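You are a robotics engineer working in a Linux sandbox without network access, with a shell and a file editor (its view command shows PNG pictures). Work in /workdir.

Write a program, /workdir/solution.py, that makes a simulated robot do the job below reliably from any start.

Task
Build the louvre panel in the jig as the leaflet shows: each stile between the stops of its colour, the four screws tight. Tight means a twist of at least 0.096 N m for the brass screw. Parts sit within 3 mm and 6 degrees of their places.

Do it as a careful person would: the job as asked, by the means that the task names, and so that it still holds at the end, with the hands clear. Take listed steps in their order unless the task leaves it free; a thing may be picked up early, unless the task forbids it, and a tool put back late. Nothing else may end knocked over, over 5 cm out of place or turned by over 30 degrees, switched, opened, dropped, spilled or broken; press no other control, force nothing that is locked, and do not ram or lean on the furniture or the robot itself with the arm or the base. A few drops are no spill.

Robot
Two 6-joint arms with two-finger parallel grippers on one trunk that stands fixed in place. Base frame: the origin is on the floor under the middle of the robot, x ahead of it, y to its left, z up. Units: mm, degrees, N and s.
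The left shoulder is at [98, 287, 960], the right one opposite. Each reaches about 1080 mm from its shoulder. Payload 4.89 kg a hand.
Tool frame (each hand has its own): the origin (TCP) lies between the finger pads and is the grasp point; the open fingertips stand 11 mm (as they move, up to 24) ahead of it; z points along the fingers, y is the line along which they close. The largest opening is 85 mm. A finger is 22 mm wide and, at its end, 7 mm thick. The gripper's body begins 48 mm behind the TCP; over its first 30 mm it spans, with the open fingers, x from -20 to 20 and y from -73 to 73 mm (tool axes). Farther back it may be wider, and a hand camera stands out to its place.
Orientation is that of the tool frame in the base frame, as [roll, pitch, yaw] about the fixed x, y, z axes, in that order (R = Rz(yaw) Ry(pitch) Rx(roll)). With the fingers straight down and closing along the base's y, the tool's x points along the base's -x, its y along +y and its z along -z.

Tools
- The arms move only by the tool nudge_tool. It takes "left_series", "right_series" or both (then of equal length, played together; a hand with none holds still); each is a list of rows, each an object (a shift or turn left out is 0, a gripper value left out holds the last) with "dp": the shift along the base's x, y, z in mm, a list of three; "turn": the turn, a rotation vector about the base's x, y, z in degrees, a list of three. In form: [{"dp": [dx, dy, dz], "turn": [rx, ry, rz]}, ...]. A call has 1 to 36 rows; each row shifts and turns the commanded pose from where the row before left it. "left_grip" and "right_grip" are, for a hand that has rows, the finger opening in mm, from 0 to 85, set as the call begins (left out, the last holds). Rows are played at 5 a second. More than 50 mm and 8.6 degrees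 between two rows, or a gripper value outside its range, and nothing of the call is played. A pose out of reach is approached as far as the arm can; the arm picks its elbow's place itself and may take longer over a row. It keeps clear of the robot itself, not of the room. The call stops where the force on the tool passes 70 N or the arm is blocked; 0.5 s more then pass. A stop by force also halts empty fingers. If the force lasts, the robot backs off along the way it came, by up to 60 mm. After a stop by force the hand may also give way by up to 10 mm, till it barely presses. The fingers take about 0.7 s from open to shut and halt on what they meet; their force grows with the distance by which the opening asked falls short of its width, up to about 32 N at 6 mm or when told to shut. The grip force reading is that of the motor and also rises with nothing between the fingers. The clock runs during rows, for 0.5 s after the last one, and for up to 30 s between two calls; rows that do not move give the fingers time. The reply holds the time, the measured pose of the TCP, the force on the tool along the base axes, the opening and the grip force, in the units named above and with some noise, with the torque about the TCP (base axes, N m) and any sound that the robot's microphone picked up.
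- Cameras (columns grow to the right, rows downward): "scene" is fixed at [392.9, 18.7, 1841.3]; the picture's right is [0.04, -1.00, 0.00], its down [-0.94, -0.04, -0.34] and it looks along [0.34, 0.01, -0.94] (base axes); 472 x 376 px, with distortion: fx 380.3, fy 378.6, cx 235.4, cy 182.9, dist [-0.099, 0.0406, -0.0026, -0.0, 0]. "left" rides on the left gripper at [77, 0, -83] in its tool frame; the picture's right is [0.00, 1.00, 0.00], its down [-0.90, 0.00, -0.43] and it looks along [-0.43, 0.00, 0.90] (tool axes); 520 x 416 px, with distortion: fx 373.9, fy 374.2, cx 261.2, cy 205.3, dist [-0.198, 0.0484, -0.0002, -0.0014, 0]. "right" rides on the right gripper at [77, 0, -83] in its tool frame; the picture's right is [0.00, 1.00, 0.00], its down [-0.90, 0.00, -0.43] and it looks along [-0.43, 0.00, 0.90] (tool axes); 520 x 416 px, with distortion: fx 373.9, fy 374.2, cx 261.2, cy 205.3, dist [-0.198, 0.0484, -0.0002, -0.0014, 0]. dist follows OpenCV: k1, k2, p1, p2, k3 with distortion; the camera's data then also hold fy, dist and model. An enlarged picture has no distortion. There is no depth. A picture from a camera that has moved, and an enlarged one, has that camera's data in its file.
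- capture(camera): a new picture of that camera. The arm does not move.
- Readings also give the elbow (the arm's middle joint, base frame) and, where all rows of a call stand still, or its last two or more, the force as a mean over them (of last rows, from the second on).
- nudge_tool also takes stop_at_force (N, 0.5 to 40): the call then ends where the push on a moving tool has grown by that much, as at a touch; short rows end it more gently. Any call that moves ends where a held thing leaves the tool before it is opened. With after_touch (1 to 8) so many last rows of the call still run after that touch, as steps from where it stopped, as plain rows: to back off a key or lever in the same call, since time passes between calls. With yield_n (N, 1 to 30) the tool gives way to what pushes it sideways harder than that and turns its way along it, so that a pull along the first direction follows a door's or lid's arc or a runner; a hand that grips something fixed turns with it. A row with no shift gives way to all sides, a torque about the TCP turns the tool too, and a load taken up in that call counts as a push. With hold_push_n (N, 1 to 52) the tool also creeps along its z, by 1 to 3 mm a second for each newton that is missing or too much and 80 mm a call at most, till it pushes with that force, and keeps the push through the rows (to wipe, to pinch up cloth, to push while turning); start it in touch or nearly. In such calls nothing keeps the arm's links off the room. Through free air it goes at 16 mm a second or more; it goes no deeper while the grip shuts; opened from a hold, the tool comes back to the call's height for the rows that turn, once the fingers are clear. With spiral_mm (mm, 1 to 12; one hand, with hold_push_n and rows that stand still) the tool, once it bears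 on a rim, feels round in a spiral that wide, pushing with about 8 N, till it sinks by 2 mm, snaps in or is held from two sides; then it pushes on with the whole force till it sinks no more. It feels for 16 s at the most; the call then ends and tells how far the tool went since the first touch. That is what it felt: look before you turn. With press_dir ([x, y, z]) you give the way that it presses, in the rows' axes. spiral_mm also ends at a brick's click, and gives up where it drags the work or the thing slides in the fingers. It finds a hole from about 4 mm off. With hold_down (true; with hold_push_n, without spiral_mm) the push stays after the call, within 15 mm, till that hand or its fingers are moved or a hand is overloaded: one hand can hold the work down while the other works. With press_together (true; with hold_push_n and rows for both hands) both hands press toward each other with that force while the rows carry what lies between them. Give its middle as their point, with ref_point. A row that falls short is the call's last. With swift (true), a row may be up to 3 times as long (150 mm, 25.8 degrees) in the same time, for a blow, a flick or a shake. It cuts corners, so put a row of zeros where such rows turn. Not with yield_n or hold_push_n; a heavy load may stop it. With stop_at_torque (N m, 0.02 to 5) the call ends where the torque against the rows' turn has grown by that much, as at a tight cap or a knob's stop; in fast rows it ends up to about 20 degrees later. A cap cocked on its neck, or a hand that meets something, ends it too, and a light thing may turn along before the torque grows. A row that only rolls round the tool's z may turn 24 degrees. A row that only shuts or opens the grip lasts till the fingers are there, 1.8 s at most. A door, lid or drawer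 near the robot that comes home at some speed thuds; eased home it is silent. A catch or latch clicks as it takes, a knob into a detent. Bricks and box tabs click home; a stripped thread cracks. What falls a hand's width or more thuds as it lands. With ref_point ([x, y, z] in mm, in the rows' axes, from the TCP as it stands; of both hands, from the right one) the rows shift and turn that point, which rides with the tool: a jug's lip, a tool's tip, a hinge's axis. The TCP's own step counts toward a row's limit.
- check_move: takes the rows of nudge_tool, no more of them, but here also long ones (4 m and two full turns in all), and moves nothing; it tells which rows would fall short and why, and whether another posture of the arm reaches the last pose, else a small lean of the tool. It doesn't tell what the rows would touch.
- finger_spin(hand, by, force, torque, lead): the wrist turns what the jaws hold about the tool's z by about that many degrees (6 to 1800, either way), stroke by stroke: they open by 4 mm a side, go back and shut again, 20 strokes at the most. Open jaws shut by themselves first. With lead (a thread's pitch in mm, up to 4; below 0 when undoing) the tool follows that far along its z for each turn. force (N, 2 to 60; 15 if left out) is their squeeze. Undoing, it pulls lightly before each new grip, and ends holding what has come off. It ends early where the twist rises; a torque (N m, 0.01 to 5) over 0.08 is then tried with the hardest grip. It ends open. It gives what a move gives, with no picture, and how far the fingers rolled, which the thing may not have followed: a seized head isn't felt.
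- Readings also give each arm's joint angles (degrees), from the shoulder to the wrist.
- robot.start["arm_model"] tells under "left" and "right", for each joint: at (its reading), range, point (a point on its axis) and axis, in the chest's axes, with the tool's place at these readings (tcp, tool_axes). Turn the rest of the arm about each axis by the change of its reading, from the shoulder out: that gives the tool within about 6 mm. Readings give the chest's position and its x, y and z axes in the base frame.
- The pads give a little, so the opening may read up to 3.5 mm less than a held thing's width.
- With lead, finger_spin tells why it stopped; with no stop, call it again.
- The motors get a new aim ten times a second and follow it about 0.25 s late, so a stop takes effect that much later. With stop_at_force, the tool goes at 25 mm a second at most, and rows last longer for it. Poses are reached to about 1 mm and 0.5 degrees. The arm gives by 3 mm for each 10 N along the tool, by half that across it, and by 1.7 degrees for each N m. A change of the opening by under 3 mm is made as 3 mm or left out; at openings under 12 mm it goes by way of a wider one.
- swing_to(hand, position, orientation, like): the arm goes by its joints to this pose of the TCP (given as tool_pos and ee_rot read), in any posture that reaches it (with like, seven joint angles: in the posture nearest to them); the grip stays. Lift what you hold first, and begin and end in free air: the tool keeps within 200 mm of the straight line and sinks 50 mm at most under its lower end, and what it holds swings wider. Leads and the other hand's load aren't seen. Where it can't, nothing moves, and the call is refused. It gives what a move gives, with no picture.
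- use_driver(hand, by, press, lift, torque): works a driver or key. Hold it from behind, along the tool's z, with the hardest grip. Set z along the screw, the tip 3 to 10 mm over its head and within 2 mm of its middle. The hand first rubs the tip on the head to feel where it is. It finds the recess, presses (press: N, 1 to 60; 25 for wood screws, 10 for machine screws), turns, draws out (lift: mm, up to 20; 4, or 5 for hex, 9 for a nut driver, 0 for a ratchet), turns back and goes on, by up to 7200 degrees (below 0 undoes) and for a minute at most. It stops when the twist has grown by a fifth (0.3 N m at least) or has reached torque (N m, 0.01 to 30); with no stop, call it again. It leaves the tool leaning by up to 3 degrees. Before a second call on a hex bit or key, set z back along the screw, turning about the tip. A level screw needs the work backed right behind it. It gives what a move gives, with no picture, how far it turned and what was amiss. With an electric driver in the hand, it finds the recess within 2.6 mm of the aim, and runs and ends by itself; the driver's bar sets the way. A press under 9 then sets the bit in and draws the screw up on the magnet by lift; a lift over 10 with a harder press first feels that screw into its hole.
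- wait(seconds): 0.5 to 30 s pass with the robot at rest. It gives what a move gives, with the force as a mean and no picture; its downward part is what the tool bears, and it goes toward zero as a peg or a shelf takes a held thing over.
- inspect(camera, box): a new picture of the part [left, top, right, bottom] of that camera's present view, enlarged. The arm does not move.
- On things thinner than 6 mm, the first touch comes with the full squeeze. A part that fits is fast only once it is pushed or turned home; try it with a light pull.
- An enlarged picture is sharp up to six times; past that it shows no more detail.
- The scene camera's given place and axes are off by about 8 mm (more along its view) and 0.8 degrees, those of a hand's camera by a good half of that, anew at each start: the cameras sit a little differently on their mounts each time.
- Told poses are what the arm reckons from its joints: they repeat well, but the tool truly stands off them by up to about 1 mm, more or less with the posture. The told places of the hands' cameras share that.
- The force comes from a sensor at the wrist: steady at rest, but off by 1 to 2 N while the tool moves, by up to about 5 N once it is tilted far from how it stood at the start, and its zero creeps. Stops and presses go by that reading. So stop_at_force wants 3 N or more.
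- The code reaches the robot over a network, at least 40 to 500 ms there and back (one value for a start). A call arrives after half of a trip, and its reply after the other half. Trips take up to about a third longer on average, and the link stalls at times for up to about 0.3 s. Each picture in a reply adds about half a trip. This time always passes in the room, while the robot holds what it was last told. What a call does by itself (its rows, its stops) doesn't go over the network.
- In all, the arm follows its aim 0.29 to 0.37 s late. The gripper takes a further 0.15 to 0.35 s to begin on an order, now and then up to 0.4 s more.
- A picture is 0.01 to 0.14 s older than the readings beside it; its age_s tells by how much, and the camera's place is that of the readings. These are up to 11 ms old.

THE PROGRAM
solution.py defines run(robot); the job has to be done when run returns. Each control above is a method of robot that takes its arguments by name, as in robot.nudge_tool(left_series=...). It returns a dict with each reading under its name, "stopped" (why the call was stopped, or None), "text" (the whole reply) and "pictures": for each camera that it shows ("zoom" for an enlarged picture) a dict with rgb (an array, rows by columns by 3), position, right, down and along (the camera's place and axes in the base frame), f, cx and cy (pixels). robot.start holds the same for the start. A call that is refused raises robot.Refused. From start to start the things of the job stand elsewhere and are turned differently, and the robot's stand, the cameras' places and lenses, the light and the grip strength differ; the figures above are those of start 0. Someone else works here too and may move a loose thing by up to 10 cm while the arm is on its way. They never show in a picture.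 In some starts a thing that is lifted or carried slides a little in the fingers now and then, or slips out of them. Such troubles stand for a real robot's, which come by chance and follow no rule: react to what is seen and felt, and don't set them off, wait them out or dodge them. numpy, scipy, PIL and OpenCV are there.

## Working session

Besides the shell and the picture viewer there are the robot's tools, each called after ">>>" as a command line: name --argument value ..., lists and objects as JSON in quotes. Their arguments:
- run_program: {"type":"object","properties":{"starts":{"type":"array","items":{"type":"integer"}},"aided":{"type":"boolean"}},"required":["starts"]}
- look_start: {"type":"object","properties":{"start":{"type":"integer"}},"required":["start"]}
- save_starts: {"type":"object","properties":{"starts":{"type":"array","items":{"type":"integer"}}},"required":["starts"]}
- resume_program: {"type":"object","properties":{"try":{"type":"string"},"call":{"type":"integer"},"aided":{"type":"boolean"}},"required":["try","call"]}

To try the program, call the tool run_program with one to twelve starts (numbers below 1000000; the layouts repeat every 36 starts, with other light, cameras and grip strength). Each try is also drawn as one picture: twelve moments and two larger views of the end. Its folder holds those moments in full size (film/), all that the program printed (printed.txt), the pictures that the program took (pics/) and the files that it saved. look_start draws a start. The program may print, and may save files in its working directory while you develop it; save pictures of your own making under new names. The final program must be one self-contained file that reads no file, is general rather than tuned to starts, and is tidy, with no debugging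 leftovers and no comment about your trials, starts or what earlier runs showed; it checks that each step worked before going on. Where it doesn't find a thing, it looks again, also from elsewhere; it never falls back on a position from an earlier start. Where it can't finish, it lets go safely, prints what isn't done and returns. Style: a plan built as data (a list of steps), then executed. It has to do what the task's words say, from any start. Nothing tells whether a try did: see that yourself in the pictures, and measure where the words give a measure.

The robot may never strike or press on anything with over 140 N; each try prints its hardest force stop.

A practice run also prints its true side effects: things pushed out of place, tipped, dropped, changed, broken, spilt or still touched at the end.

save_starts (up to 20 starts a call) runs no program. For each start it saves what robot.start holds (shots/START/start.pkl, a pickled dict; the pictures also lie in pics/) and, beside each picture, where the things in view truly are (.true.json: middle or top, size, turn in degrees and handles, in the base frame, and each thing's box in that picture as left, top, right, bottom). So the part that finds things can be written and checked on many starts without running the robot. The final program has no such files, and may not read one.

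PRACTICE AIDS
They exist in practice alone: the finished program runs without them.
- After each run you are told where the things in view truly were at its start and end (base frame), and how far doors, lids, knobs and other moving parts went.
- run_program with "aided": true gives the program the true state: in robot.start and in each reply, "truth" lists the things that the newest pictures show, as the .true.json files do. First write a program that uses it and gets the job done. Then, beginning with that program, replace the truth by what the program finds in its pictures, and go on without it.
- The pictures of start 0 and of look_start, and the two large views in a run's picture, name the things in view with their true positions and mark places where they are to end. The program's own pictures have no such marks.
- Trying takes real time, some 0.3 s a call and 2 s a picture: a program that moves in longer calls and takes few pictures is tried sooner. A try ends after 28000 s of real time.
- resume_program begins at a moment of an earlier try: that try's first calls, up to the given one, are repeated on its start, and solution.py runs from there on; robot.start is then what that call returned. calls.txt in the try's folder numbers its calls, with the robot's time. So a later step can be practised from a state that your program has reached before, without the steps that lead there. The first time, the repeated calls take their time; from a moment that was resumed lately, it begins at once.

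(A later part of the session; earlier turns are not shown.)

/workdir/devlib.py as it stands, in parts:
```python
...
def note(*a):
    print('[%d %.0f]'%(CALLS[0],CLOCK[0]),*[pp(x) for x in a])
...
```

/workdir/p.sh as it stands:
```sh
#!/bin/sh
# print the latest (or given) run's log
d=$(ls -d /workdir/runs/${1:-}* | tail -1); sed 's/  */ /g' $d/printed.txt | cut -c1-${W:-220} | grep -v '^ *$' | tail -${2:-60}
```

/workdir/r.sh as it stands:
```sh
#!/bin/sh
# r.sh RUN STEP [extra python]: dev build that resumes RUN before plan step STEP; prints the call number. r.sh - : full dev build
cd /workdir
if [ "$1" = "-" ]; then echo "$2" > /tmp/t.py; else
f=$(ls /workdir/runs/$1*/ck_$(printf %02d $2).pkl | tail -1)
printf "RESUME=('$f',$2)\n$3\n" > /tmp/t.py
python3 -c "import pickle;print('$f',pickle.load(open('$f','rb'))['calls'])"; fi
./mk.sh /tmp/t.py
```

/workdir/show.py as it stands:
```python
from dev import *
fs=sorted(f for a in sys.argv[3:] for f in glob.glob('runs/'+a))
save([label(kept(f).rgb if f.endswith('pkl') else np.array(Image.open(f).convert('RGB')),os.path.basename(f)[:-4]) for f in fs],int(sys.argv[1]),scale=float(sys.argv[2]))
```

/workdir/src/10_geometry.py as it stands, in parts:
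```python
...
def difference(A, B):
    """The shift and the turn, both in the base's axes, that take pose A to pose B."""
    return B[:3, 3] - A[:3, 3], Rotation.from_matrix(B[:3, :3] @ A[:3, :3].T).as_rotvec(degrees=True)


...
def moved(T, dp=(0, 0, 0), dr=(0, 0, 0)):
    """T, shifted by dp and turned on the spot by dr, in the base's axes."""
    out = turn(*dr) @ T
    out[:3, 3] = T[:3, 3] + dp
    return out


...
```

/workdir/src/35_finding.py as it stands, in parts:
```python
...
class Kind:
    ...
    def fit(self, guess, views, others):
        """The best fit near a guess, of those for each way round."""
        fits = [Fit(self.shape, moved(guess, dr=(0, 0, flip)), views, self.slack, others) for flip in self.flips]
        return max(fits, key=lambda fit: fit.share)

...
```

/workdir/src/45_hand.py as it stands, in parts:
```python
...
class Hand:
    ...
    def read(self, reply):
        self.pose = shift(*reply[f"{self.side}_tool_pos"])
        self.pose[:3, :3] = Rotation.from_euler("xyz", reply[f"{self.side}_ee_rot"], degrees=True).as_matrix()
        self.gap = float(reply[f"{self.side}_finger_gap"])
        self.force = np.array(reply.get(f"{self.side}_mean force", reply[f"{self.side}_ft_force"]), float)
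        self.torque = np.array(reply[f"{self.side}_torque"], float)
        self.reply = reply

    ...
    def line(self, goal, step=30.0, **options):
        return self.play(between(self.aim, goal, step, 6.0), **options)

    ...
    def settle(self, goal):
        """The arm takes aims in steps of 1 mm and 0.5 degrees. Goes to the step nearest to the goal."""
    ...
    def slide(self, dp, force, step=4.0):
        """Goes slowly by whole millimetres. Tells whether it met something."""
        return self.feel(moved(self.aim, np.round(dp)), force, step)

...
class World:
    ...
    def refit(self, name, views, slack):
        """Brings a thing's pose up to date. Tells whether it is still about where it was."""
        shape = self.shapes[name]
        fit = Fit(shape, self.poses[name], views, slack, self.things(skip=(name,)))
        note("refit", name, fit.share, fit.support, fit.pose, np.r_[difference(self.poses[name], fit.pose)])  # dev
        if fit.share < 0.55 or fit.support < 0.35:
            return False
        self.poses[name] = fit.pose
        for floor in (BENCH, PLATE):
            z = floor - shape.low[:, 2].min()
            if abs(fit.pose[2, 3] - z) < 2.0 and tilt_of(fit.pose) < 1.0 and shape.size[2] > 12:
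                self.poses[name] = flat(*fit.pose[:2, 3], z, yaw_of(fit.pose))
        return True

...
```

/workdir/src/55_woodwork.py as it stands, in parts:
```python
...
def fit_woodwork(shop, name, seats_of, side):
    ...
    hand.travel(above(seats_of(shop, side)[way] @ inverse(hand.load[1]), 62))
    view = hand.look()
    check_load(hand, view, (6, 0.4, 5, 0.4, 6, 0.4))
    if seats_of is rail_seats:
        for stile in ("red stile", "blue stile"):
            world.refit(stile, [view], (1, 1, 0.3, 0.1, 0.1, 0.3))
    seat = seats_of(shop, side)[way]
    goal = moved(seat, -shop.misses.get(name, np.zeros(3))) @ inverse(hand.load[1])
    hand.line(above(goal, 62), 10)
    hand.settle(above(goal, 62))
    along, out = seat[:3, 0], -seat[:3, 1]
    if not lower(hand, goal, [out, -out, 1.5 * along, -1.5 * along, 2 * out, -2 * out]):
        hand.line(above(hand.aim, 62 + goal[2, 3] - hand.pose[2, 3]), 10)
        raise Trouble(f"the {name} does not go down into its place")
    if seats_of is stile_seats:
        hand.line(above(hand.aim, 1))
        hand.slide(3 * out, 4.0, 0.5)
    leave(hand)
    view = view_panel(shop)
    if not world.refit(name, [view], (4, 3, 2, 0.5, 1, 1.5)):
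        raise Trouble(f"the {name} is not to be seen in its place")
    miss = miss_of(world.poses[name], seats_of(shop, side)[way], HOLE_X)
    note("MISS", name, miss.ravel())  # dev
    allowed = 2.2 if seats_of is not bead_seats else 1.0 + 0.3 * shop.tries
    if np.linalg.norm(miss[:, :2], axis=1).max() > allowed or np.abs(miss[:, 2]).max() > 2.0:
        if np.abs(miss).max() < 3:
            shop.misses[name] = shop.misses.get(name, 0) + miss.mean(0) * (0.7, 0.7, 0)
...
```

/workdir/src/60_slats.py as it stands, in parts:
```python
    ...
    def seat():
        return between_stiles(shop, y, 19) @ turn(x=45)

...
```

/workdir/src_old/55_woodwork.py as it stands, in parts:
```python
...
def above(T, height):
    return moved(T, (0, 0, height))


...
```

```bash
cd /workdir; W=190 ./p.sh 023 200 | sed -n '12,100p'
```

```text
[53 94] found slat 6 <[728. 284.4 767.3] r[-0.1 0. 1.8]>
[53 94] found screw block <[907.8 355.5 740. ] r[-0. 0. 89.2]>
[54 99] DONE 1 find the slats, screws and tools tries 0 cpu 6.80
[64 116] found red stile <[ 797.3 -176.7 758.5] r[ 0.1 -0.2 -0.6]>
[64 116] found blue stile <[ 808.6 -232.1 758.3] r[ 0.1 -0. 0.1]>
[64 116] found rail 1 <[ 730.8 -519.4 756.5] r[ 0.1 0.1 170.4]>
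[64 116] found rail 2 <[ 850.8 -435. 757.7] r[-0.1 -0. 5.9]>
[64 116] found bead 1 <[ 759.1 -366. 754.3] r[-0. -0.1 0.4]>
[64 116] found bead 2 <[ 758.7 -304. 754.7] r[-0. 0.1 0.4]>
[65 124] DONE 2 clear the jig tries 0 cpu 13.51
[68 129] refit red stile 0.89 0.79 <[ 797.3 -177.1 759.1] r[ 0.2 -0.2 -0.6]> [-0.01 -0.32 0.65 0.09 0.04 -0.02]
[68 129] grasp red stile 0.30 30.00 40.00 <[-0. 0. 16.7] r[180. 0. 180.]>
[71 135] refit red stile 0.96 0.72 <[ 796.8 -177.9 758.8] r[-0. -0.1 -0.7]> [-0.5 -0.78 0.79 -0. -0.11 -0.03]
[74 143] gripped 29.90 [-0.4 0.43 0.1 ] [-0.02 -0.05 0.1 0.1 0.1 -0.05]
[79 152] load 29.90 0.97 0.87 [0.32 0.14 0.66 0.38 0.7 0.1 ] [-0.13 0.3 1.54 0.06 -0.04 0.11]
[85 164] down None True [-1.2 -0.1 1.4] [-0.25 -0.07 -0.06] [-0.37 -0.38 1.04 0.16 0.06 0.08]
[92 176] refit red stile 0.80 0.61 <[688.7 50.9 771.7] r[ 0. 0.2 -90. ]> [ 0.29 0.47 0.03 0.24 -0. 0.01]
[92 176] MISS red stile [-0.36 0.28 0. -0.37 0.28 0. ]
[93 178] DONE 3 lay the red stile tries 0 cpu 14.08
[96 183] refit blue stile 0.82 0.79 <[ 808.3 -232.8 759.2] r[ 0.1 -0.1 0. ]> [-0.26 -0.72 0.92 0.04 -0.02 -0.06]
[96 183] grasp blue stile 2.00 30.00 40.00 <[-4.3 0. 18.8] r[180. 16. 180.]>
[99 189] refit blue stile 0.96 0.91 <[ 807.8 -233.4 759. ] r[-0. -0.1 0.1]> [-0.46 -0.65 0.98 -0. -0.14 0.05]
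[102 197] gripped 29.90 [-0.44 0.23 -0.42] [ 0.18 0.34 -0.12 -0. 0. -0.28]
[107 206] load 29.90 1.00 1.00 [0.25 0.12 0.23 0.38 0.17 0.06] [-0.15 -0.14 1.37 0.14 -0.05 -0.05]
[109 212] down None True [-1.3 -0.9 -3.1] [-0.11 -0.17 -0.06] [ 0.2 -0.21 12.26 -0.16 -0.05 0.05]
[110 214] down None True [-1.1 -2.6 -4.2] [-0.2 -0.09 -0.02] [ 0.5 -0.21 11.06 -0.36 -0.05 0.05]
[113 218] down [ 1. -0. -0.] True [-1.7 -2.4 -2.5] [-0.14 -0.23 0. ] [ 0.4 -0.21 11.06 0.34 -0.05 0.05]
[114 219] down [ 1. -0. -0.] True [-0.4 -3.2 -2.9] [-0.17 -0.07 0. ] [ 0.3 -0.21 10.66 0.14 -0.05 0.05]
[119 225] down [-1. 0. 0.] True [-1.2 -0.7 -1.8] [-0.2 -0.18 -0.05] [-2.1 -0.11 7.56 -0.36 -0.15 -0.17]
[121 228] down [-1. 0. 0.] True [-0.8 0.4 -0.1] [-0.25 -0.21 0. ] [-1.9 -0.41 5.96 -0.47 -0.24 -0.2 ]
[127 236] down [0. 1.5 0. ] True [-1.3 -1.4 -1.7] [ 0.01 -0.18 -0.06] [-0.3 0.19 6.76 -0.36 -0.24 0.1 ]
[128 239] down [0. 1.5 0. ] True [-0.9 0.9 -0.7] [-0.13 -0.15 -0.01] [-0.4 0.19 0.76 -0.56 -0.24 0.2 ]
[135 251] refit red stile 0.72 0.58 <[688.5 51. 770.1] r[ 0. -0. -90.]> [-0.22 0.1 0.05 -0. -0. 0. ]
[135 251] refit blue stile 0.97 0.96 <[869.5 51.1 771.1] r[-0.3 -0.3 90. ]> [ 0.07 0.59 -0.32 0.63 -0.02 -0. ]
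[135 251] MISS blue stile [0.44 0.57 0. 0.44 0.57 0. ]
[136 253] DONE 4 lay the blue stile tries 0 cpu 14.74
[139 259] refit rail 1 0.96 0.75 <[ 731.4 -518.4 757. ] r[ 0.1 0. 170.5]> [ 0.59 1.04 0.54 -0.02 0.02 0.15]
[139 259] grasp rail 1 1.00 30.00 40.00 <[-2.2 0. 18. ] r[180. -8. -0.]>
[142 264] refit rail 1 0.93 0.81 <[ 730.3 -519.5 758.2] r[ -0. 0.1 170.6]> [-1.08 -1.11 0.18 -0.01 -0.08 0.08]
[145 272] gripped 29.90 [-0.28 1.09 0.31] [-0.19 0.26 0.3 -0.1 0.02 0.2 ]
[150 284] load 29.90 0.89 0.80 [0.28 0.15 0.77 0.39 0.93 0.13] [ 0.16 -0.02 1.25 0.01 0.35 0.14]
[150 284] refit red stile 0.00 0.00 <[688.5 51. 770. ] r[ 0. 0. -90.]> [0. 0. 0. 0. 0. 0.]
[150 284] refit blue stile 0.85 0.84 <[869.4 50.5 770. ] r[-0. -0. 90.]> [-0.15 -0.59 0.03 0.01 -0. 0.06]
[154 294] down None True [-0.5 0. 0.1] [-0.05 -0.13 -0.05] [-0.29 -0.59 1.46 0.11 0.05 -0.17]
[159 306] refit blue stile 0.97 0.97 <[869.8 50.1 770. ] r[ 0. -0. 89.9]> [ 0.4 -0.49 0.02 0.01 0. -0.13]
[159 306] refit red stile 0.81 0.62 <[688.5 50.9 770.1] r[ -0. -0. -89.9]> [ 0.04 -0.12 0.06 -0. 0. 0.08]
[159 306] refit rail 1 0.98 0.79 <[779.1 171.3 770.6] r[ 0.3 0.1 -0.3]> [ 0.49 1.1 -0.88 0.16 0.08 0.01]
[159 306] MISS rail 1 [-0.08 0.88 0. -0.08 0.78 0. ]
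[160 308] DONE 5 fit the left rail tries 0 cpu 15.28
[163 313] refit rail 2 1.00 1.00 <[ 850. -435.2 758.2] r[-0. -0. 5.9]> [-0.82 -0.14 0.47 0.05 0. -0.02]
[163 313] grasp rail 2 0.00 30.00 40.00 <[-0. 0. 16.7] r[180. 0. 180.]>
[166 319] refit rail 2 0.93 0.25 <[ 849.8 -435.8 757.7] r[ 0. -0. 5.8]> [-0.25 -0.64 -0.28 0.01 -0.04 -0.05]
fit the right rail: the rail 2 has been moved
[166 319] TROUBLE fit the right rail the rail 2 has been moved None None
[177 337] found rail 2 <[ 850.8 -434.7 757.2] r[0. 0. 5.9]>
[177 337] found bead 1 <[ 759.3 -365.8 753.5] r[ 0.1 -0.2 0.4]>
[177 337] found bead 2 <[ 758.8 -303.7 754.1] r[-0. -0.2 0.4]>
[180 344] refit rail 2 1.00 1.00 <[ 850. -435.2 758.3] r[ 0.1 -0. 5.9]> [-0.89 -0.5 1.12 0.08 -0.01 0. ]
[180 344] grasp rail 2 0.00 30.00 40.00 <[-0. 0. 16.7] r[180. 0. 180.]>
[183 350] refit rail 2 0.92 0.25 <[ 849.8 -435.7 757.8] r[-0. -0.1 5.8]> [-0.14 -0.49 -0.25 0. -0.05 -0.06]
fit the right rail: the rail 2 has been moved
[183 350] TROUBLE fit the right rail the rail 2 has been moved None None
[194 367] found rail 2 <[ 851. -434.8 758.6] r[ 0. -0. 5.9]>
[194 367] found bead 1 <[ 759.7 -365.8 753.7] r[-0.2 0.1 0.4]>
[194 367] found bead 2 <[ 758.8 -303.8 755.1] r[ 0. -0.3 0.3]>
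[197 374] refit rail 2 1.00 1.00 <[ 850.1 -435.2 758.3] r[ 0.1 -0. 5.9]> [-0.92 -0.38 -0.34 0.09 0.01 0.03]
[197 374] grasp rail 2 0.00 30.00 40.00 <[-0. 0. 16.7] r[180. 0. 180.]>
[200 380] refit rail 2 0.91 0.25 <[ 849.8 -435.5 757.8] r[ 0. -0. 5.8]> [-0.28 -0.37 -0.2 0.01 -0.04 -0.09]
fit the right rail: the rail 2 has been moved
[200 380] TROUBLE fit the right rail the rail 2 has been moved None None
[211 398] found rail 2 <[ 851.3 -435.1 756.4] r[ 0. -0. 5.8]>
[211 398] found bead 1 <[ 758.7 -303.5 754. ] r[-0. -0.2 0.4]>
[211 398] found bead 2 <[ 759.5 -366. 752.9] r[-0. -0.2 0.4]>
[214 406] refit rail 2 0.95 0.62 <[ 849.3 -435.6 756.4] r[ 0.1 -0. 6. ]> [-1.91 -0.44 0.02 0.05 -0. 0.18]
[214 406] grasp rail 2 0.00 30.00 40.00 <[-0. 0. 16.7] r[180. 0. 180.]>
[217 412] refit rail 2 0.93 0.25 <[ 849.7 -435.4 757.7] r[ 0. -0. 5.8]> [ 0.36 0.14 -0.29 0.01 -0.03 -0.25]
fit the right rail: the rail 2 has been moved
[217 412] TROUBLE fit the right rail the rail 2 has been moved None None
[228 429] found rail 2 <[ 850.4 -434.7 758.4] r[ 0. -0.1 5.9]>
[228 429] found bead 1 <[ 759.2 -366. 755. ] r[-0.1 0.4 0.6]>
[228 429] found bead 2 <[ 758.6 -303.4 754.2] r[-0.1 -0.1 0.4]>
[231 436] refit rail 2 1.00 1.00 <[ 849.9 -435.5 758.6] r[ 0.1 -0.1 5.9]> [-0.45 -0.87 0.21 0.1 0.01 0.05]
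[231 436] grasp rail 2 0.00 30.00 40.00 <[-0. 0. 16.7] r[180. 0. 180.]>
[234 442] refit rail 2 0.93 0.25 <[ 849.8 -435.6 757.7] r[ 0. -0.1 5.8]> [-0.16 -0.11 -0.27 0.01 -0.05 -0.1 ]
fit the right rail: the rail 2 has been moved
[234 442] TROUBLE fit the right rail the rail 2 has been moved None None
[245 459] found rail 2 <[ 851.3 -434.8 757.5] r[-0.1 -0. 5.8]>
[245 459] found bead 1 <[ 759.4 -365.8 754.1] r[-0. -0.2 0.4]>
[245 459] found bead 2 <[ 759. -303.7 754.5] r[-0. 0.2 0.5]>
```

```bash
cd /workdir && sed -n '105,112p' runs/023_start0/calls.txt | cut -c1-400; W=190 ./p.sh 023 200 | sed -n '1,5p'; W=190 ./p.sh 016 200 | grep -i -A8 'load' | head -40; python3 show.py 3 1 '023*/v0107*' '023*/v0135*' '023*/v0166*'
```

```text
105 204.5 s nudge_tool
106 205.8 s wait
107 206.2 s capture
108 207.5 s nudge_tool
109 212.1 s nudge_tool
110 213.6 s nudge_tool
111 214.8 s nudge_tool
112 216.0 s nudge_tool
[19 32] calibrated right <[ -3.3 2.5 -13.2] r[ 0. 0.2 -0. ]> <[779.1 50.6 752. ] r[ 0. 0. -0.]> 0.95
[35 62] calibrated left <[ 1.4 -1.9 4.5] r[-0.1 -0. 0.2]> <[777.8 49.9 752. ] r[ 0. 0. -0.]> 0.93
[42 77] leaflet 0.82 <[958.6 95. 740. ] r[ 0. 0. -2.]>
[43 79] DONE 0 find the jig tries 0 cpu 3.93
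[53 94] found driver <[833.7 577.3 966.9] r[ 0.2 0.2 16.8]>
[65 124] load 29.90 0.94 0.62 [0.33 0.28 0.62 0.93 0.67 0.1 ] [ 0.04 0.16 0.9 0.02 -0.01 0.16]
[68 132] down None True [-1.1 0.4 -2.1] [-0.11 0.05 -0.06] [ 0.19 -0.3 1.4 -0.1 0.3 0.06]
[70 136] out True [ 1.4 0.2 -1.4] [-0.91 -0.7 3.2 0. 0.1 -0.15]
[75 145] refit red stile 0.83 0.68 <[689.2 51.1 771.4] r[ -0.1 0. -90.2]> [ 0.98 1.11 -1.77 0.03 -0. 0.03]
[76 147] CHECKPOINT red stile
[79 152] refit blue stile 0.82 0.78 <[ 808.2 -232.9 759.2] r[ 0.1 -0.1 0. ]> [-0.26 -1.15 1.28 0.01 -0.02 -0.06]
[79 152] grasp blue stile 2.00 <[-4.3 0. 18.8] r[180. 16. 180.]> 40.00
[82 158] refit blue stile 0.96 0.91 <[ 808. -233.8 758.9] r[-0. -0.2 0. ]> [-0.21 -0.86 0.88 -0. -0.18 0.01]
[86 167] gripped 29.90 [ 0.16 0.47 -0.29] [ 0.1 -0.44 0.38 0.1 0. 0.31]
[90 174] load 29.90 1.00 1.00 [0.26 0.25 0.22 0.88 0.14 0.06] [ 0.51 -0.46 1.14 0.2 0.06 0.29]
[92 183] down None True [-1.5 1. -0.8] [-0.06 -0.12 -0.01] [-0.1 -0.45 0.2 0.2 -0.1 -0.15]
[94 186] out True [-2.6 0.9 -1.8] [-0.3 -0.15 0.9 0.2 0. -0.12]
[99 195] refit blue stile 0.97 0.95 <[869.6 50.6 770.8] r[-0.1 -0.2 90. ]> [ 0.75 0.18 -0.11 0.04 -0.08 0.21]
[100 196] CHECKPOINT blue stile
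[103 202] refit rail 1 0.96 0.62 <[ 731.3 -518. 756.5] r[ 0. 0. 170.5]> [0.71 1. 0.14 0.1 0. 0.21]
[103 202] grasp rail 1 1.00 <[-2.2 0. 18. ] r[180. -8. -0.]> 40.00
[106 208] refit rail 1 0.85 0.73 <[ 730.5 -519.6 758.2] r[ -0. 0.1 170.5]> [-0.76 -1.53 0.2 -0.01 -0.06 -0.02]
[109 216] gripped 29.90 [-1.06 0.78 0.59] [-0.54 0.74 0.3 0.18 -0.13 -0.01]
[113 226] load 29.90 0.91 0.89 [0.29 0.29 0.78 0.96 0.96 0.15] [ 0.46 -0.51 0.61 0.18 0.13 0.02]
[116 233] down None True [ 0.2 -1. 0.3] [-0.01 0.05 0.02] [ 0.75 0.97 33.4 0.1 -0.8 -0.14]
[117 234] down None True [ 0. 0.6 -1.4] [-0.1 0. -0.03] [ 0.55 0.87 32.5 0.2 -0.7 -0.13]
[123 245] down [-0. -1. -0.] True [-0.9 0. 1.2] [ 0. -0.13 0. ] [-0.65 -0.53 -0.1 -0.1 0. -0.07]
[128 256] refit rail 1 0.97 0.75 <[780.1 170.7 770.2] r[-0.1 -0. -0. ]> [ 1.46 0.74 0.3 0.01 -0. 0.08]
[129 258] CHECKPOINT rail 1
[132 263] refit rail 2 1.00 1.00 <[ 850.3 -435.2 757.3] r[ 0. -0. 5.8]> [-0.57 -0.49 -0.18 0.08 0.02 -0.05]
[132 263] grasp rail 2 0.00 <[-0. 0. 16.7] r[180. 0. 180.]> 40.00
[135 269] refit rail 2 0.92 0.50 <[ 849.8 -435.4 758. ] r[-0. -0.1 5.7]> [-0.5 -0.11 -0.03 0.01 -0.09 -0.06]
--
[142 284] load 29.90 1.00 1.00 [0.13 0.23 0.48 0.81 0.42 0.1 ] [-0. 0.35 0.91 0.1 -0.28 0.19]
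[143 288] down None True [-0.3 -0.6 -0.6] [-0.04 -0.06 0.07] [ 0.04 -0.93 29.7 0.3 0.1 -0.11]
[144 289] down None True [ 0.3 0.8 -1.9] [-0.12 0.01 -0.02] [ 0.24 -1.13 28.8 0.3 0.1 -0.11]
[146 292] down [-0. -1. -0.] True [-0.7 0.6 -1.7] [-0.1 0. -0.01] [ 0.44 -1.03 28.8 0.3 0.2 -0.11]
[148 297] down [-0. -1. -0.] True [-0.4 0.6 0.9] [-0.11 -0.09 -0.02] [ 0.14 -0.93 -0.3 0.2 0.5 -0.11]
[153 304] refit rail 2 0.94 0.61 <[779.6 -69.7 768.8] r[ 0.2 0.5 -0.4]> [ 0.53 0.64 -0.93 0.05 -0.01 -0.21]
[154 306] CHECKPOINT rail 2
[157 311] refit bead 1 0.77 0.75 <[ 758.4 -366.3 754.8] r[ 0.1 -0.2 0.3]> [-0.86 -0.56 0.67 0.1 -0.03 0.02]
[157 311] grasp bead 1 0.00 <[-0. 0. 20.6] r[180. 0. 180.]> 40.00
--
[168 334] load 29.90 0.98 0.98 [0.19 0.08 0.38 0.98 0.32 0.07] [0.29 0.34 0.66 0.06 0.05 0.03]
[172 344] down None True [-0.3 -0.7 1.1] [ 0.24 -0.05 -0.02] [-0.24 0.65 0.54 0.01 0.22 -0.1 ]
```

View /workdir/pics/s.png

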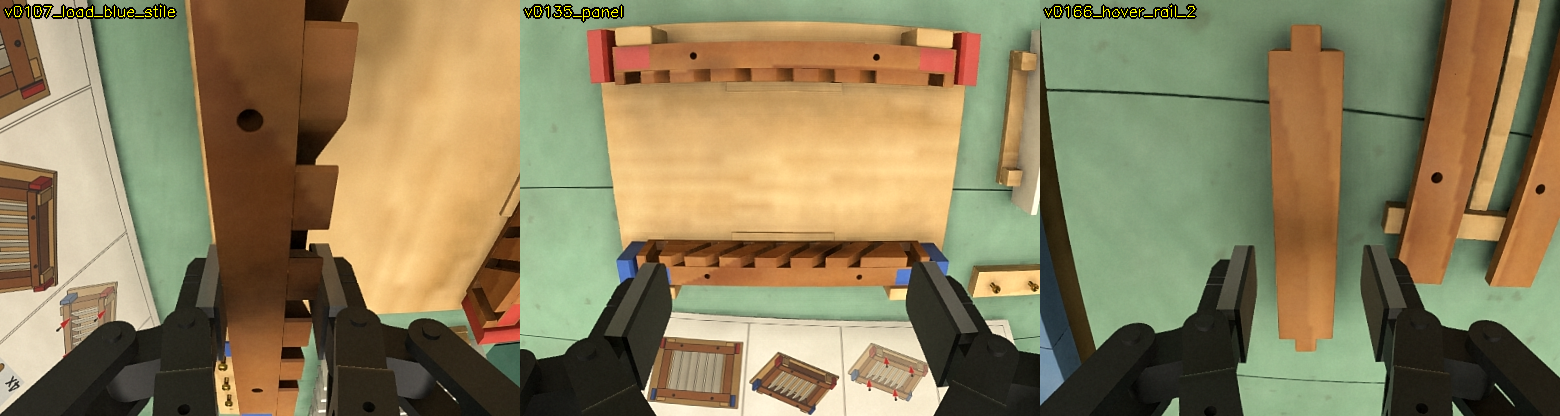

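```bash
cd /workdir && grep -n -A22 'def lay_stile\|def place_stile\|def stile' src_old/*5*.py src_old/*6*.py 2>/dev/null | cut -d- -f3- | head -50; python3 - <<'E'
def sub(f,a,b):
    s=open(f).read();assert s.count(a)>=1,(f,a);open(f,'w').write(s.replace(a,b,1))
sub('/workdir/src/45_hand.py','if fit.share < 0.55 or fit.support < 0.35:','if fit.share < 0.55 or (fit.share < 0.8 and fit.support < 0.35):')
sub('/workdir/src/55_woodwork.py','''    hand.line(above(goal, 62), 10)
    hand.settle(above(goal, 62))
    along, out = seat[:3, 0], -seat[:3, 1]
''','''    along, out = seat[:3, 0], -seat[:3, 1]
    start = moved(above(goal, 62), -2.0 * out * (seats_of is stile_seats))
    hand.line(start, 10)
    hand.settle(start)
    if seats_of is stile_seats and not hand.slide((0, 0, -55), 6.0):
        hand.slide(4 * out, 3.0, 0.5)
        note("against", hand.force, np.r_[difference(goal, hand.pose)])  # dev
        goal = moved(goal, (*(hand.pose - goal)[:2, 3], 0))
''')
sub('/workdir/src/55_woodwork.py','''    if seats_of is stile_seats:
        hand.line(above(hand.aim, 1))
        hand.slide(3 * out, 4.0, 0.5)
''','')
E
./r.sh 023 4
```

```text
src_old/35_finding.py:117:def stile_pattern(colour):
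    return [(colour, 1, both_ends((105, 133), (-14, 3))), ("brown", 0.3, [((-100, 100), (-14, 14))]),
            ("brown", 0.2, both_ends((105, 135), (6, 14)))]


class Kind:
    """A sort of thing: its shape, how it rests on the bench, and its pattern from above at height top."""

    def __init__(self, shape, rest, pattern, top, slack, period=180, flips=(0,), cell=2.0):
        self.shape, self.rest, self.pattern, self.top = shape, rest, pattern, top
        self.slack, self.period, self.flips, self.cell = slack, period, flips, cell

    def fit(self, guess, views, others):
        """The best fit near a guess, of those for each way round."""
        fits = [Fit(self.shape, moved(guess, dr=(0, 0, flip)), views, self.slack, others) for flip in self.flips]
        return max(fits, key=lambda fit: fit.share)

    def guesses(self, views, centre, half, count, others=()):
        plan = Plan(views, BENCH + self.top, centre, half, self.cell, others)
        peaks = plan.scan(self.pattern, range(0, self.period, 3 if self.cell > 1 else 15), count, 16.0)
        return [(score, T @ shift(z=-self.top) @ self.rest) for score, T in peaks]

    def search(self, views, centre, half, others, count):
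/workdir/runs/023_start0/ck_04.pkl 93
```

>>> resume_program --try "023_start0" --call 93 --aided true

```text
start 0: the program ran to its end; ended at 1211 s after 558 calls; force stops 0; side effects: lv bead0 is still touched; lv bead1 is still touched; picture: runs/024_start0/film.png
truly, at the start (base frame, mm): red-tipped stile middle [796.0, -178.0, 758.0], turned -1.0 degrees; louvre rail middle [849.0, -435.0, 758.0], turned -84.0 degrees; cover bead middle [757.0, -305.0, 754.0], turned 0.0 degrees; blue-tipped stile middle [808.0, -233.0, 758.0], turned -180.0 degrees; louvre rail middle [729.0, -519.0, 758.0], turned 80.0 degrees; cover bead middle [758.0, -367.0, 754.0], turned 0.0 degrees; louvre slat middle [724.0, 445.0, 767.0], turned -90.0 degrees; louvre slat middle [725.0, 413.0, 767.0], turned -90.0 degrees; louvre slat middle [726.0, 381.0, 767.0], turned -90.0 degrees; louvre slat middle [727.0, 349.0, 767.0], turned -90.0 degrees; louvre slat middle [728.0, 317.0, 767.0], turned -90.0 degrees; louvre slat middle [729.0, 285.0, 767.0], turned -90.0 degrees; brass screw middle [849.0, 411.0, 743.0], turned -167.0 degrees; brass screw middle [909.0, 381.0, 756.0], turned -91.0 degrees; brass screw middle [908.0, 331.0, 756.0], turned -91.0 degrees; brass screw middle [907.0, 281.0, 756.0], turned -91.0 degrees
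truly, at the end (base frame, mm): red-tipped stile middle [688.0, 50.0, 770.0], turned -90.0 degrees; louvre rail middle [778.0, -70.0, 770.0], turned -90.0 degrees; cover bead middle [868.0, 49.0, 853.0], turned 90.0 degrees; blue-tipped stile middle [868.0, 50.0, 770.0], turned -90.0 degrees; louvre rail middle [778.0, 170.0, 770.0], turned -90.0 degrees; cover bead middle [868.0, 50.0, 845.0], turned 90.0 degrees; louvre slat middle [778.0, 66.0, 771.0], turned -90.0 degrees; louvre slat middle [778.0, 98.0, 771.0], turned -90.0 degrees; louvre slat middle [778.0, 34.0, 771.0], turned -90.0 degrees; louvre slat middle [778.0, 130.0, 771.0], turned -90.0 degrees; louvre slat middle [778.0, 2.0, 771.0], turned -90.0 degrees; louvre slat middle [778.0, -30.0, 771.0], turned -90.0 degrees; brass screw middle [849.0, 411.0, 743.0], turned -167.0 degrees; brass screw middle [909.0, 381.0, 756.0], turned -91.0 degrees; brass screw middle [908.0, 331.0, 756.0], turned -91.0 degrees; brass screw middle [907.0, 281.0, 756.0], turned -91.0 degrees
```

```bash
cd /workdir; W=170 ./p.sh 024 400 | grep -v 'refit\|found\|grasp' | cut -c1-150 | tail -120
```

```text
[324 650] slid True 43.13 [-2. 2.6 -1.7] [ 0.06 -0.18 -0.2 ]
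[327 653] load 6.80 0.60 0.56 [0.28 0.18 0.69 0.34 0.64 0.17] [ 0.09 0.02 0.09 -0.09 -0.2 -0.1 ]
[328 655] slat at -1 -0.50 12 <[-1.3 -0.7 54.2] r[-0. -0.3 0. ]>
[329 658] slid True 21.15 [-1.2 5.3 -1.2] [ 0.16 -0.12 -0.28]
[333 667] pushed False [-0.43 -0.75 -0.91] [-1.8 0.5 -1.8]
[337 673] MISS slat 4 [ 0. 1.28 -1.03 0. 1.76 -1.46]
[338 675] DONE 10 slide in slat 4 tries 1 cpu 5.14
[350 697] gripped 6.80 [ 0.3 -1.07 0.14] [ 0.15 -0.15 1.07 0.18 0.05 0.19]
[360 720] taken over 6.80 [-0.99 0.83 0.17] [-0.14 0.14 0.03] [-0.36 -0.11 -0.9 0.03 -0.1 0.24]
[366 734] load 6.80 0.51 0.51 [0.67 0.21 0.69 0.33 1.31 0.18] [ 0.53 -0.05 0.02 -0.12 -0.5 -0.4 ]
[367 736] slat at 0 -0.50 14 <[ 0.2 -0.9 54.2] r[-0.2 -0.1 -0.2]>
[368 740] slid False 14.52 [-1.8 1.5 -1.2] [ 0.1 -0.2 -0.18]
[372 748] pushed False [-0.5 -0.87 0.1 ] [-2.1 0.7 -0.7]
[376 754] MISS slat 5 [ 0. 1.2 -1.16 0. 1.59 -1.5 ]
[377 756] DONE 11 slide in slat 5 tries 0 cpu 5.88
[387 776] gripped 6.80 [ 0.51 -1.22 -0.01] [ 0.5 0.2 0.16 -0.22 0.21 0.18]
[397 799] taken over 7.10 [0.08 0.72 0.48] [-0.16 0.11 -0.02] [ 0.16 -0.01 0.06 -0.03 -0.26 -0.03]
[403 813] load 6.80 1.00 1.00 [0.31 0.15 0.68 0.37 0.66 0.1 ] [-0.4 -0.11 -0.14 0.16 -0.05 0.25]
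[404 815] slat at 0 -0.50 26 <[ 0.1 -0.6 53.4] r[-0.2 -0.3 0.1]>
[405 818] slid False 27.14 [-1.3 1. -1.6] [ 0.14 -0.15 -0.1 ]
[409 827] pushed True [ 0.7 -0.27 -6.79] [-1.3 2.5 -1.3]
[413 833] MISS slat 6 [ 0. 0.61 -0.6 0. 1.01 -0.96]
[414 835] DONE 12 slide in slat 6 tries 0 cpu 6.56
[422 852] gripped 29.90 [ 0.26 0.72 -0.1 ] [ 0.72 0.16 -0.33 0.23 -0.15 0.2 ]
[427 862] load 29.90 1.00 1.00 [0.24 0.06 0.29 0.39 0.15 0.05] [-0.09 -0.53 0.52 -0.08 -0.02 0.08]
[430 870] down None True [-1. 1.2 0.5] [-0.13 -0.02 0.01] [ 0.03 -0.18 4.74 0.17 0.23 0.18]
[431 872] down None True [-1.4 0.7 -0.2] [-0.14 -0.11 -0.08] [-0.27 -0.38 4.14 0.07 0.23 0.18]
[434 876] down [ 1. -0. -0.] True [-1.2 1.1 -0.9] [-0.09 -0.04 -0.03] [ 0.13 -0.38 5.04 0.17 0.23 0.18]
[435 878] down [ 1. -0. -0.] True [-1.4 1.2 -1.1] [-0.07 -0.09 -0.03] [-0.17 -0.38 4.74 0.07 0.23 0.18]
[441 887] down [-1. 0. 0.] True [-0.7 1.4 -0.1] [-0.07 -0.15 -0.04] [-1.07 -0.28 1.54 0.17 0.23 0.18]
[446 896] MISS bead 1 [-0.89 0.86 1.15 -1.65 0.86 1.77]
lay the far bead: the bead 1 is not quite in its place
[446 896] TROUBLE lay the far bead the bead 1 is not quite in its place None None
[466 931] gripped 29.90 [ 0.89 -0.01 -0.28] [-0.6 0.61 -0.5 0.07 -0.14 -0.16]
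[471 940] load 29.90 1.00 1.00 [0.25 0.06 0.29 0.39 0.15 0.05] [-0.47 -0.41 0.46 -0.08 -0.02 0.03]
[473 947] down None True [-0.6 0.7 0.3] [-0.04 -0.1 -0.01] [ 0.35 0.34 9.55 0.08 0.01 -0.09]
[474 948] down None True [-0.8 0.4 0.6] [ 0. -0.1 -0.05] [ 0.45 0.34 9.55 0.08 0.01 -0.09]
[477 952] down [ 1. -0.01 -0. ] True [-0.8 0.6 -0.4] [-0.04 -0.12 -0.06] [ 1.35 0.44 9.55 0.08 0.01 -0.09]
[478 954] down [ 1. -0.01 -0. ] True [-0.9 -0.1 0.1] [ 0.02 -0.14 -0.04] [ 1.45 0.44 9.55 0.08 0.01 -0.19]
[481 958] down [-1. 0.01 0. ] True [-0.4 -0.2 0.4] [ 0.05 -0.04 -0.03] [-1.55 0.14 9.45 -0.02 0.01 -0.09]
[482 959] down [-1. 0.01 0. ] True [-0.2 -0.3 -0.5] [ 0.15 -0.07 -0.03] [-1.55 0.14 9.45 -0.02 0.01 -0.19]
[486 965] down [0.01 1.5 0. ] True [-0.6 0.9 -0.2] [-0.12 -0.07 -0.02] [ 0.25 1.04 9.45 -0.02 0.01 -0.09]
[487 966] down [0.01 1.5 0. ] True [-0.4 1.1 -0.8] [-0.03 -0.09 -0.01] [ 0.35 0.94 9.45 -0.02 0.01 -0.09]
[491 972] down [-0.01 -1.5 -0. ] True [-0.1 1. -0.2] [-0.08 -0.04 -0.04] [-0.75 -0.96 9.45 -0.02 0.01 -0.19]
[492 973] down [-0.01 -1.5 -0. ] True [-0.1 1.5 -0.6] [-0.13 -0.05 -0.01] [-0.65 -0.96 9.45 -0.02 0.01 -0.09]
[496 978] down [ 2. -0.01 -0. ] True [-0.4 0.3 -0.2] [-0.02 -0.04 -0.02] [ 1.85 0.04 9.35 -0.02 0.01 -0.19]
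[497 980] down [ 2. -0.01 -0. ] True [-0.6 0.9 -0.1] [-0.14 -0.06 -0.03] [ 1.85 0.04 9.35 -0.02 0.01 -0.19]
[500 984] down [-2. 0.01 0. ] True [-0.4 0.6 0.5] [-0.11 -0.04 -0.03] [-1.75 -0.26 9.15 -0.02 0.01 -0.09]
[501 986] down [-2. 0.01 0. ] True [ 0.1 0.7 -0.5] [-0.02 -0.02 0. ] [-1.75 -0.36 9.15 -0.02 0.01 -0.09]
lay the far bead: the bead 1 does not go down into its place
[502 988] TROUBLE lay the far bead the bead 1 does not go down into its place None None
[507 994] load 29.90 1.00 1.00 [0.25 0.06 0.28 0.39 0.14 0.05] [ 0. 0.03 0.12 0.28 -0.02 -0. ]
[511 1003] down None True [-1.2 1.1 0.5] [-0.05 -0.18 -0.04] [-0.36 0.47 9.35 0.06 -0.01 -0.09]
[512 1004] down None True [-1.2 1.2 0.3] [-0.02 -0.2 -0.05] [-0.36 0.37 9.35 0.06 -0.01 -0.09]
[515 1009] down [ 1. -0.01 -0. ] True [-1.1 1.2 -0.2] [-0.09 -0.16 -0.07] [ 0.74 0.47 9.25 0.06 -0.11 -0.11]
[516 1010] down [ 1. -0.01 -0. ] True [-1.1 1.2 -0.3] [-0.15 -0.17 -0.07] [ 0.74 0.47 9.25 0.06 -0.11 -0.11]
[519 1014] down [-1. 0.01 0. ] True [-0.2 0.6 -0.1] [-0.06 -0.05 0. ] [-1.06 0.37 9.25 0.06 -0.11 -0.11]
[520 1016] down [-1. 0.01 0. ] True [ 0.1 0.8 -0.3] [ 0. -0.03 -0.03] [-1.16 0.37 9.25 0.06 -0.11 -0.11]
[523 1020] down [0.01 1.5 0. ] True [-0.7 0.2 -0.4] [ 0.06 -0.08 -0.05] [-0.06 1.57 9.45 0.06 -0.11 -0.11]
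[524 1022] down [0.01 1.5 0. ] True [-1. -0.2 1.4] [-0.2 -0.02 -0.07] [-0.06 1.57 9.45 0.06 -0.11 -0.11]
[527 1026] down [-0.01 -1.5 -0. ] True [-0.2 0.7 -0.9] [-0.1 -0.06 -0.01] [ 0.04 -1.73 9.05 -0.04 -0.11 -0.11]
[528 1027] down [-0.01 -1.5 -0. ] True [-0.2 0.9 -1. ] [-0.08 -0.06 -0.01] [-0.06 -1.73 9.05 -0.04 -0.11 -0.11]
[531 1032] down [ 2. -0.01 -0. ] True [-1. 0.8 -1. ] [ 0.02 -0.17 -0.08] [ 1.84 0.17 8.65 0.06 -0.11 -0.11]
[532 1033] down [ 2. -0.01 -0. ] True [-1. 0.8 -0.7] [-0.01 -0.2 -0.07] [ 1.74 0.17 8.65 0.06 -0.11 -0.11]
[536 1038] down [-2. 0.01 0. ] True [-0.3 1. -0.3] [ 0.03 -0.06 -0.02] [-2.46 -0.03 9.15 0.16 -0.02 -0.09]
[537 1040] down [-2. 0.01 0. ] True [-0.5 1.6 -1.1] [-0.11 -0.1 -0.04] [-2.46 -0.13 9.05 0.06 -0.01 -0.09]
lay the far bead: the bead 1 does not go down into its place
[538 1042] TROUBLE lay the far bead the bead 1 does not go down into its place None None
[543 1048] load 29.90 1.00 1.00 [0.26 0.06 0.29 0.39 0.15 0.05] [-0.01 -0.08 0.47 0.22 -0.03 0.14]
[545 1055] down None True [-0.8 0.4 -0.6] [ 0.15 -0.06 0. ] [ 0.14 -0.79 9.41 -0.02 -0.04 0.06]
[546 1056] down None True [-0.3 -0.3 -0.5] [ 0.18 -0.07 -0.05] [ 0.14 -0.69 9.41 -0.02 -0.04 0.06]
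[549 1060] down [ 1. -0.01 -0. ] True [-0.5 0.7 -0.7] [ 0.08 -0.08 -0.02] [ 1.24 -0.79 9.51 -0.12 -0.04 0.06]
[550 1062] down [ 1. -0.01 -0. ] True [-0.1 0.8 -0.4] [ 0.04 -0.05 -0.04] [ 1.34 -0.79 9.51 -0.12 -0.04 0.06]
[553 1066] down [-1. 0.01 0. ] True [-0.3 -0.4 -0.8] [0.25 0. 0.02] [-0.66 -0.59 9.51 -0.22 -0.04 0.06]
[554 1068] down [-1. 0.01 0. ] True [-0.5 0.8 -1.9] [-0.03 -0.09 -0.04] [-0.86 -0.39 9.11 -0.22 -0.04 0.06]
[557 1072] down [0.01 1.5 0. ] True [-0.5 0.2 -0.4] [ 0.06 -0.09 -0.02] [ 0.04 2.01 8.51 -0.22 -0.04 0.06]
[558 1074] down [0.01 1.5 0. ] True [-0.3 0.6 -0.8] [ 0. -0.12 -0.04] [-0.06 1.81 8.51 -0.22 -0.04 0.06]
[561 1078] down [-0.01 -1.5 -0. ] True [-0.1 0.7 -0.5] [-0.02 -0.05 -0.03] [ 0.24 -1.29 8.71 -0.22 -0.04 0.06]
[562 1079] down [-0.01 -1.5 -0. ] True [-0.2 0.7 -0.1] [-0.03 -0.08 -0.04] [ 0.14 -1.49 8.61 -0.22 -0.04 0.06]
[567 1086] down [ 2. -0.01 -0. ] True [-0.3 1.4 0.3] [-0.12 0. -0.03] [ 2.04 -0.49 8.61 -0.22 -0.04 0.06]
[568 1088] down [ 2. -0.01 -0. ] True [-0.2 1.1 0. ] [-0.07 -0.04 -0.04] [ 1.94 -0.59 8.61 -0.22 -0.04 0.06]
[571 1092] down [-2. 0.01 0. ] True [-0.9 0.8 -0.5] [ 0. -0.14 -0.04] [-1.66 -0.39 8.51 -0.22 -0.04 0.06]
[572 1094] down [-2. 0.01 0. ] True [-0.7 1. -0.8] [-0.14 -0.11 -0.06] [-1.76 -0.39 8.51 -0.22 -0.04 0.06]
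lay the far bead: the bead 1 does not go down into its place
[573 1096] TROUBLE lay the far bead the bead 1 does not go down into its place None None
[578 1101] load 29.90 1.00 1.00 [0.25 0.06 0.28 0.39 0.14 0.05] [-0.01 -0. 0.92 0.47 -0.01 -0.12]
[580 1108] down None True [-0.3 0.8 -0.1] [-0.03 -0.06 -0.03] [-0.28 0.04 9.3 0.25 -0.04 -0.06]
[581 1110] down None True [-0.3 1.5 0.4] [-0.13 -0.07 -0.03] [-0.28 -0.06 9.3 0.25 -0.04 -0.06]
[585 1115] down [ 1. -0.01 -0. ] True [-0.4 0. 1.1] [-0.04 0.03 0. ] [ 0.62 -0.26 9.7 0.15 -0.04 -0.06]
[586 1116] down [ 1. -0.01 -0. ] True [-0.2 0.4 0.1] [-0.05 -0.03 -0.02] [ 0.52 -0.36 9.7 0.15 -0.04 -0.06]
[590 1122] down [-1. 0.01 0. ] True [-0.7 0.9 -0.1] [-0.02 -0.13 -0.04] [-0.88 0.04 9.4 0.25 -0.04 -0.06]
[591 1123] down [-1. 0.01 0. ] True [-0.9 0.8 -0.1] [ 0.01 -0.16 -0.06] [-0.88 -0.06 9.4 0.25 -0.04 -0.06]
[594 1127] down [0.01 1.5 0. ] True [-1. 0.6 -0.6] [-0.02 -0.13 -0.06] [-0.08 1.04 9.6 0.25 -0.04 -0.06]
[595 1129] down [0.01 1.5 0. ] True [-0.9 0.6 0.2] [-0.02 -0.14 -0.05] [-0.18 0.84 9.5 0.25 -0.04 -0.06]
[598 1133] down [-0.01 -1.5 -0. ] True [-0.5 0.5 -0.2] [ 0.01 -0.09 -0.04] [-0.18 -1.06 9.5 0.25 -0.04 -0.06]
[599 1135] down [-0.01 -1.5 -0. ] True [-0.4 1. -0.2] [-0.02 -0.06 -0.04] [-0.28 -1.16 9.5 0.25 -0.04 -0.06]
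[602 1139] down [ 2. -0.01 -0. ] True [-0.9 1.4 -0.9] [-0.07 -0.16 -0.08] [ 1.72 -0.06 9.5 0.25 -0.04 -0.06]
[603 1140] down [ 2. -0.01 -0. ] True [-0.9 1.1 -0.6] [-0.04 -0.15 -0.07] [ 1.62 -0.16 9.5 0.25 -0.04 -0.06]
[606 1144] down [-2. 0.01 0. ] True [-0.7 0.9 -0.7] [-0.07 -0.07 -0.03] [-1.88 -0.36 9.4 0.25 -0.04 -0.06]
[607 1146] down [-2. 0.01 0. ] True [-0.6 0.8 -0.2] [ 0.03 -0.08 -0.02] [-1.88 -0.36 9.4 0.25 -0.04 -0.06]
lay the far bead: the bead 1 does not go down into its place
[608 1148] TROUBLE lay the far bead the bead 1 does not go down into its place None None
[613 1154] load 29.90 1.00 1.00 [0.26 0.06 0.29 0.39 0.15 0.05] [-0. -0.08 0.08 -0.03 -0.01 0. ]
[617 1163] down None True [-0.4 0.8 0.5] [-0.05 -0.09 -0.05] [-0.08 -0.23 9.58 0.22 -0.05 -0.06]
[618 1165] down None True [-0.1 1.2 0.2] [-0.09 -0.05 -0.04] [-0.18 -0.23 9.58 0.22 -0.05 -0.06]
[621 1169] down [ 1. -0.01 -0. ] True [-0.7 0.6 -0.2] [-0.07 -0.07 -0.03] [ 0.62 -0.33 9.48 0.22 -0.05 -0.06]
[622 1170] down [ 1. -0.01 -0. ] True [-1. 1. -0.3] [-0.07 -0.14 -0.06] [ 0.42 -0.53 9.48 0.22 -0.05 -0.06]
[625 1174] down [-1. 0.01 0. ] True [-1.5 1.1 -0.9] [-0.04 -0.17 -0.07] [-1.38 -0.53 8.88 0.32 -0.05 -0.06]
[626 1176] down [-1. 0.01 0. ] True [-1.8 0.4 -1.3] [ 0.07 -0.19 -0.08] [-1.38 -0.43 8.88 0.32 -0.05 -0.06]
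[629 1180] down [0.01 1.5 0. ] True [-2.2 -0.4 -0.3] [ 0.09 -0.1 -0.06] [-0.98 1.87 8.88 0.22 -0.05 -0.06]
[630 1182] down [0.01 1.5 0. ] True [-2.2 -0.3 -1. ] [ 0.15 -0.1 -0.06] [-1.08 1.97 8.88 0.22 -0.05 -0.06]
[635 1188] down [-0.01 -1.5 -0. ] True [-5.5 1.1 -0.6] [-0.11 -0.09 -0.09] [-0.68 -1.73 8.88 0.23 0.43 -0.13]
[636 1189] down [-0.01 -1.5 -0. ] True [-5.8 1. -0.4] [-0.13 -0.05 -0.08] [-0.48 -1.73 8.78 0.23 0.43 -0.13]
[641 1196] down [ 2. -0.01 -0. ] True [-1. 0.7 -0.8] [ 0.01 -0.13 -0.07] [ 5.42 0.57 9.98 0.12 -1.3 -0.01]
[642 1197] down [ 2. -0.01 -0. ] True [-0.5 0.7 -0.6] [ 0. -0.1 -0.05] [ 5.52 0.97 9.98 0.12 -1.21 0.02]
[647 1204] down [-2. 0.01 0. ] True [-0.6 1.5 -0.9] [-0.09 -0.1 -0.06] [-1.98 -0.03 8.58 0.02 0.05 -0.04]
[648 1206] down [-2. 0.01 0. ] True [-0.6 1.7 -0.6] [-0.15 -0.11 -0.05] [-1.88 -0.03 8.58 0.02 0.05 -0.04]
lay the far bead: the bead 1 does not go down into its place
[649 1208] TROUBLE lay the far bead the bead 1 does not go down into its place None None
[651 1211] FAILED 13 lay the far bead
```

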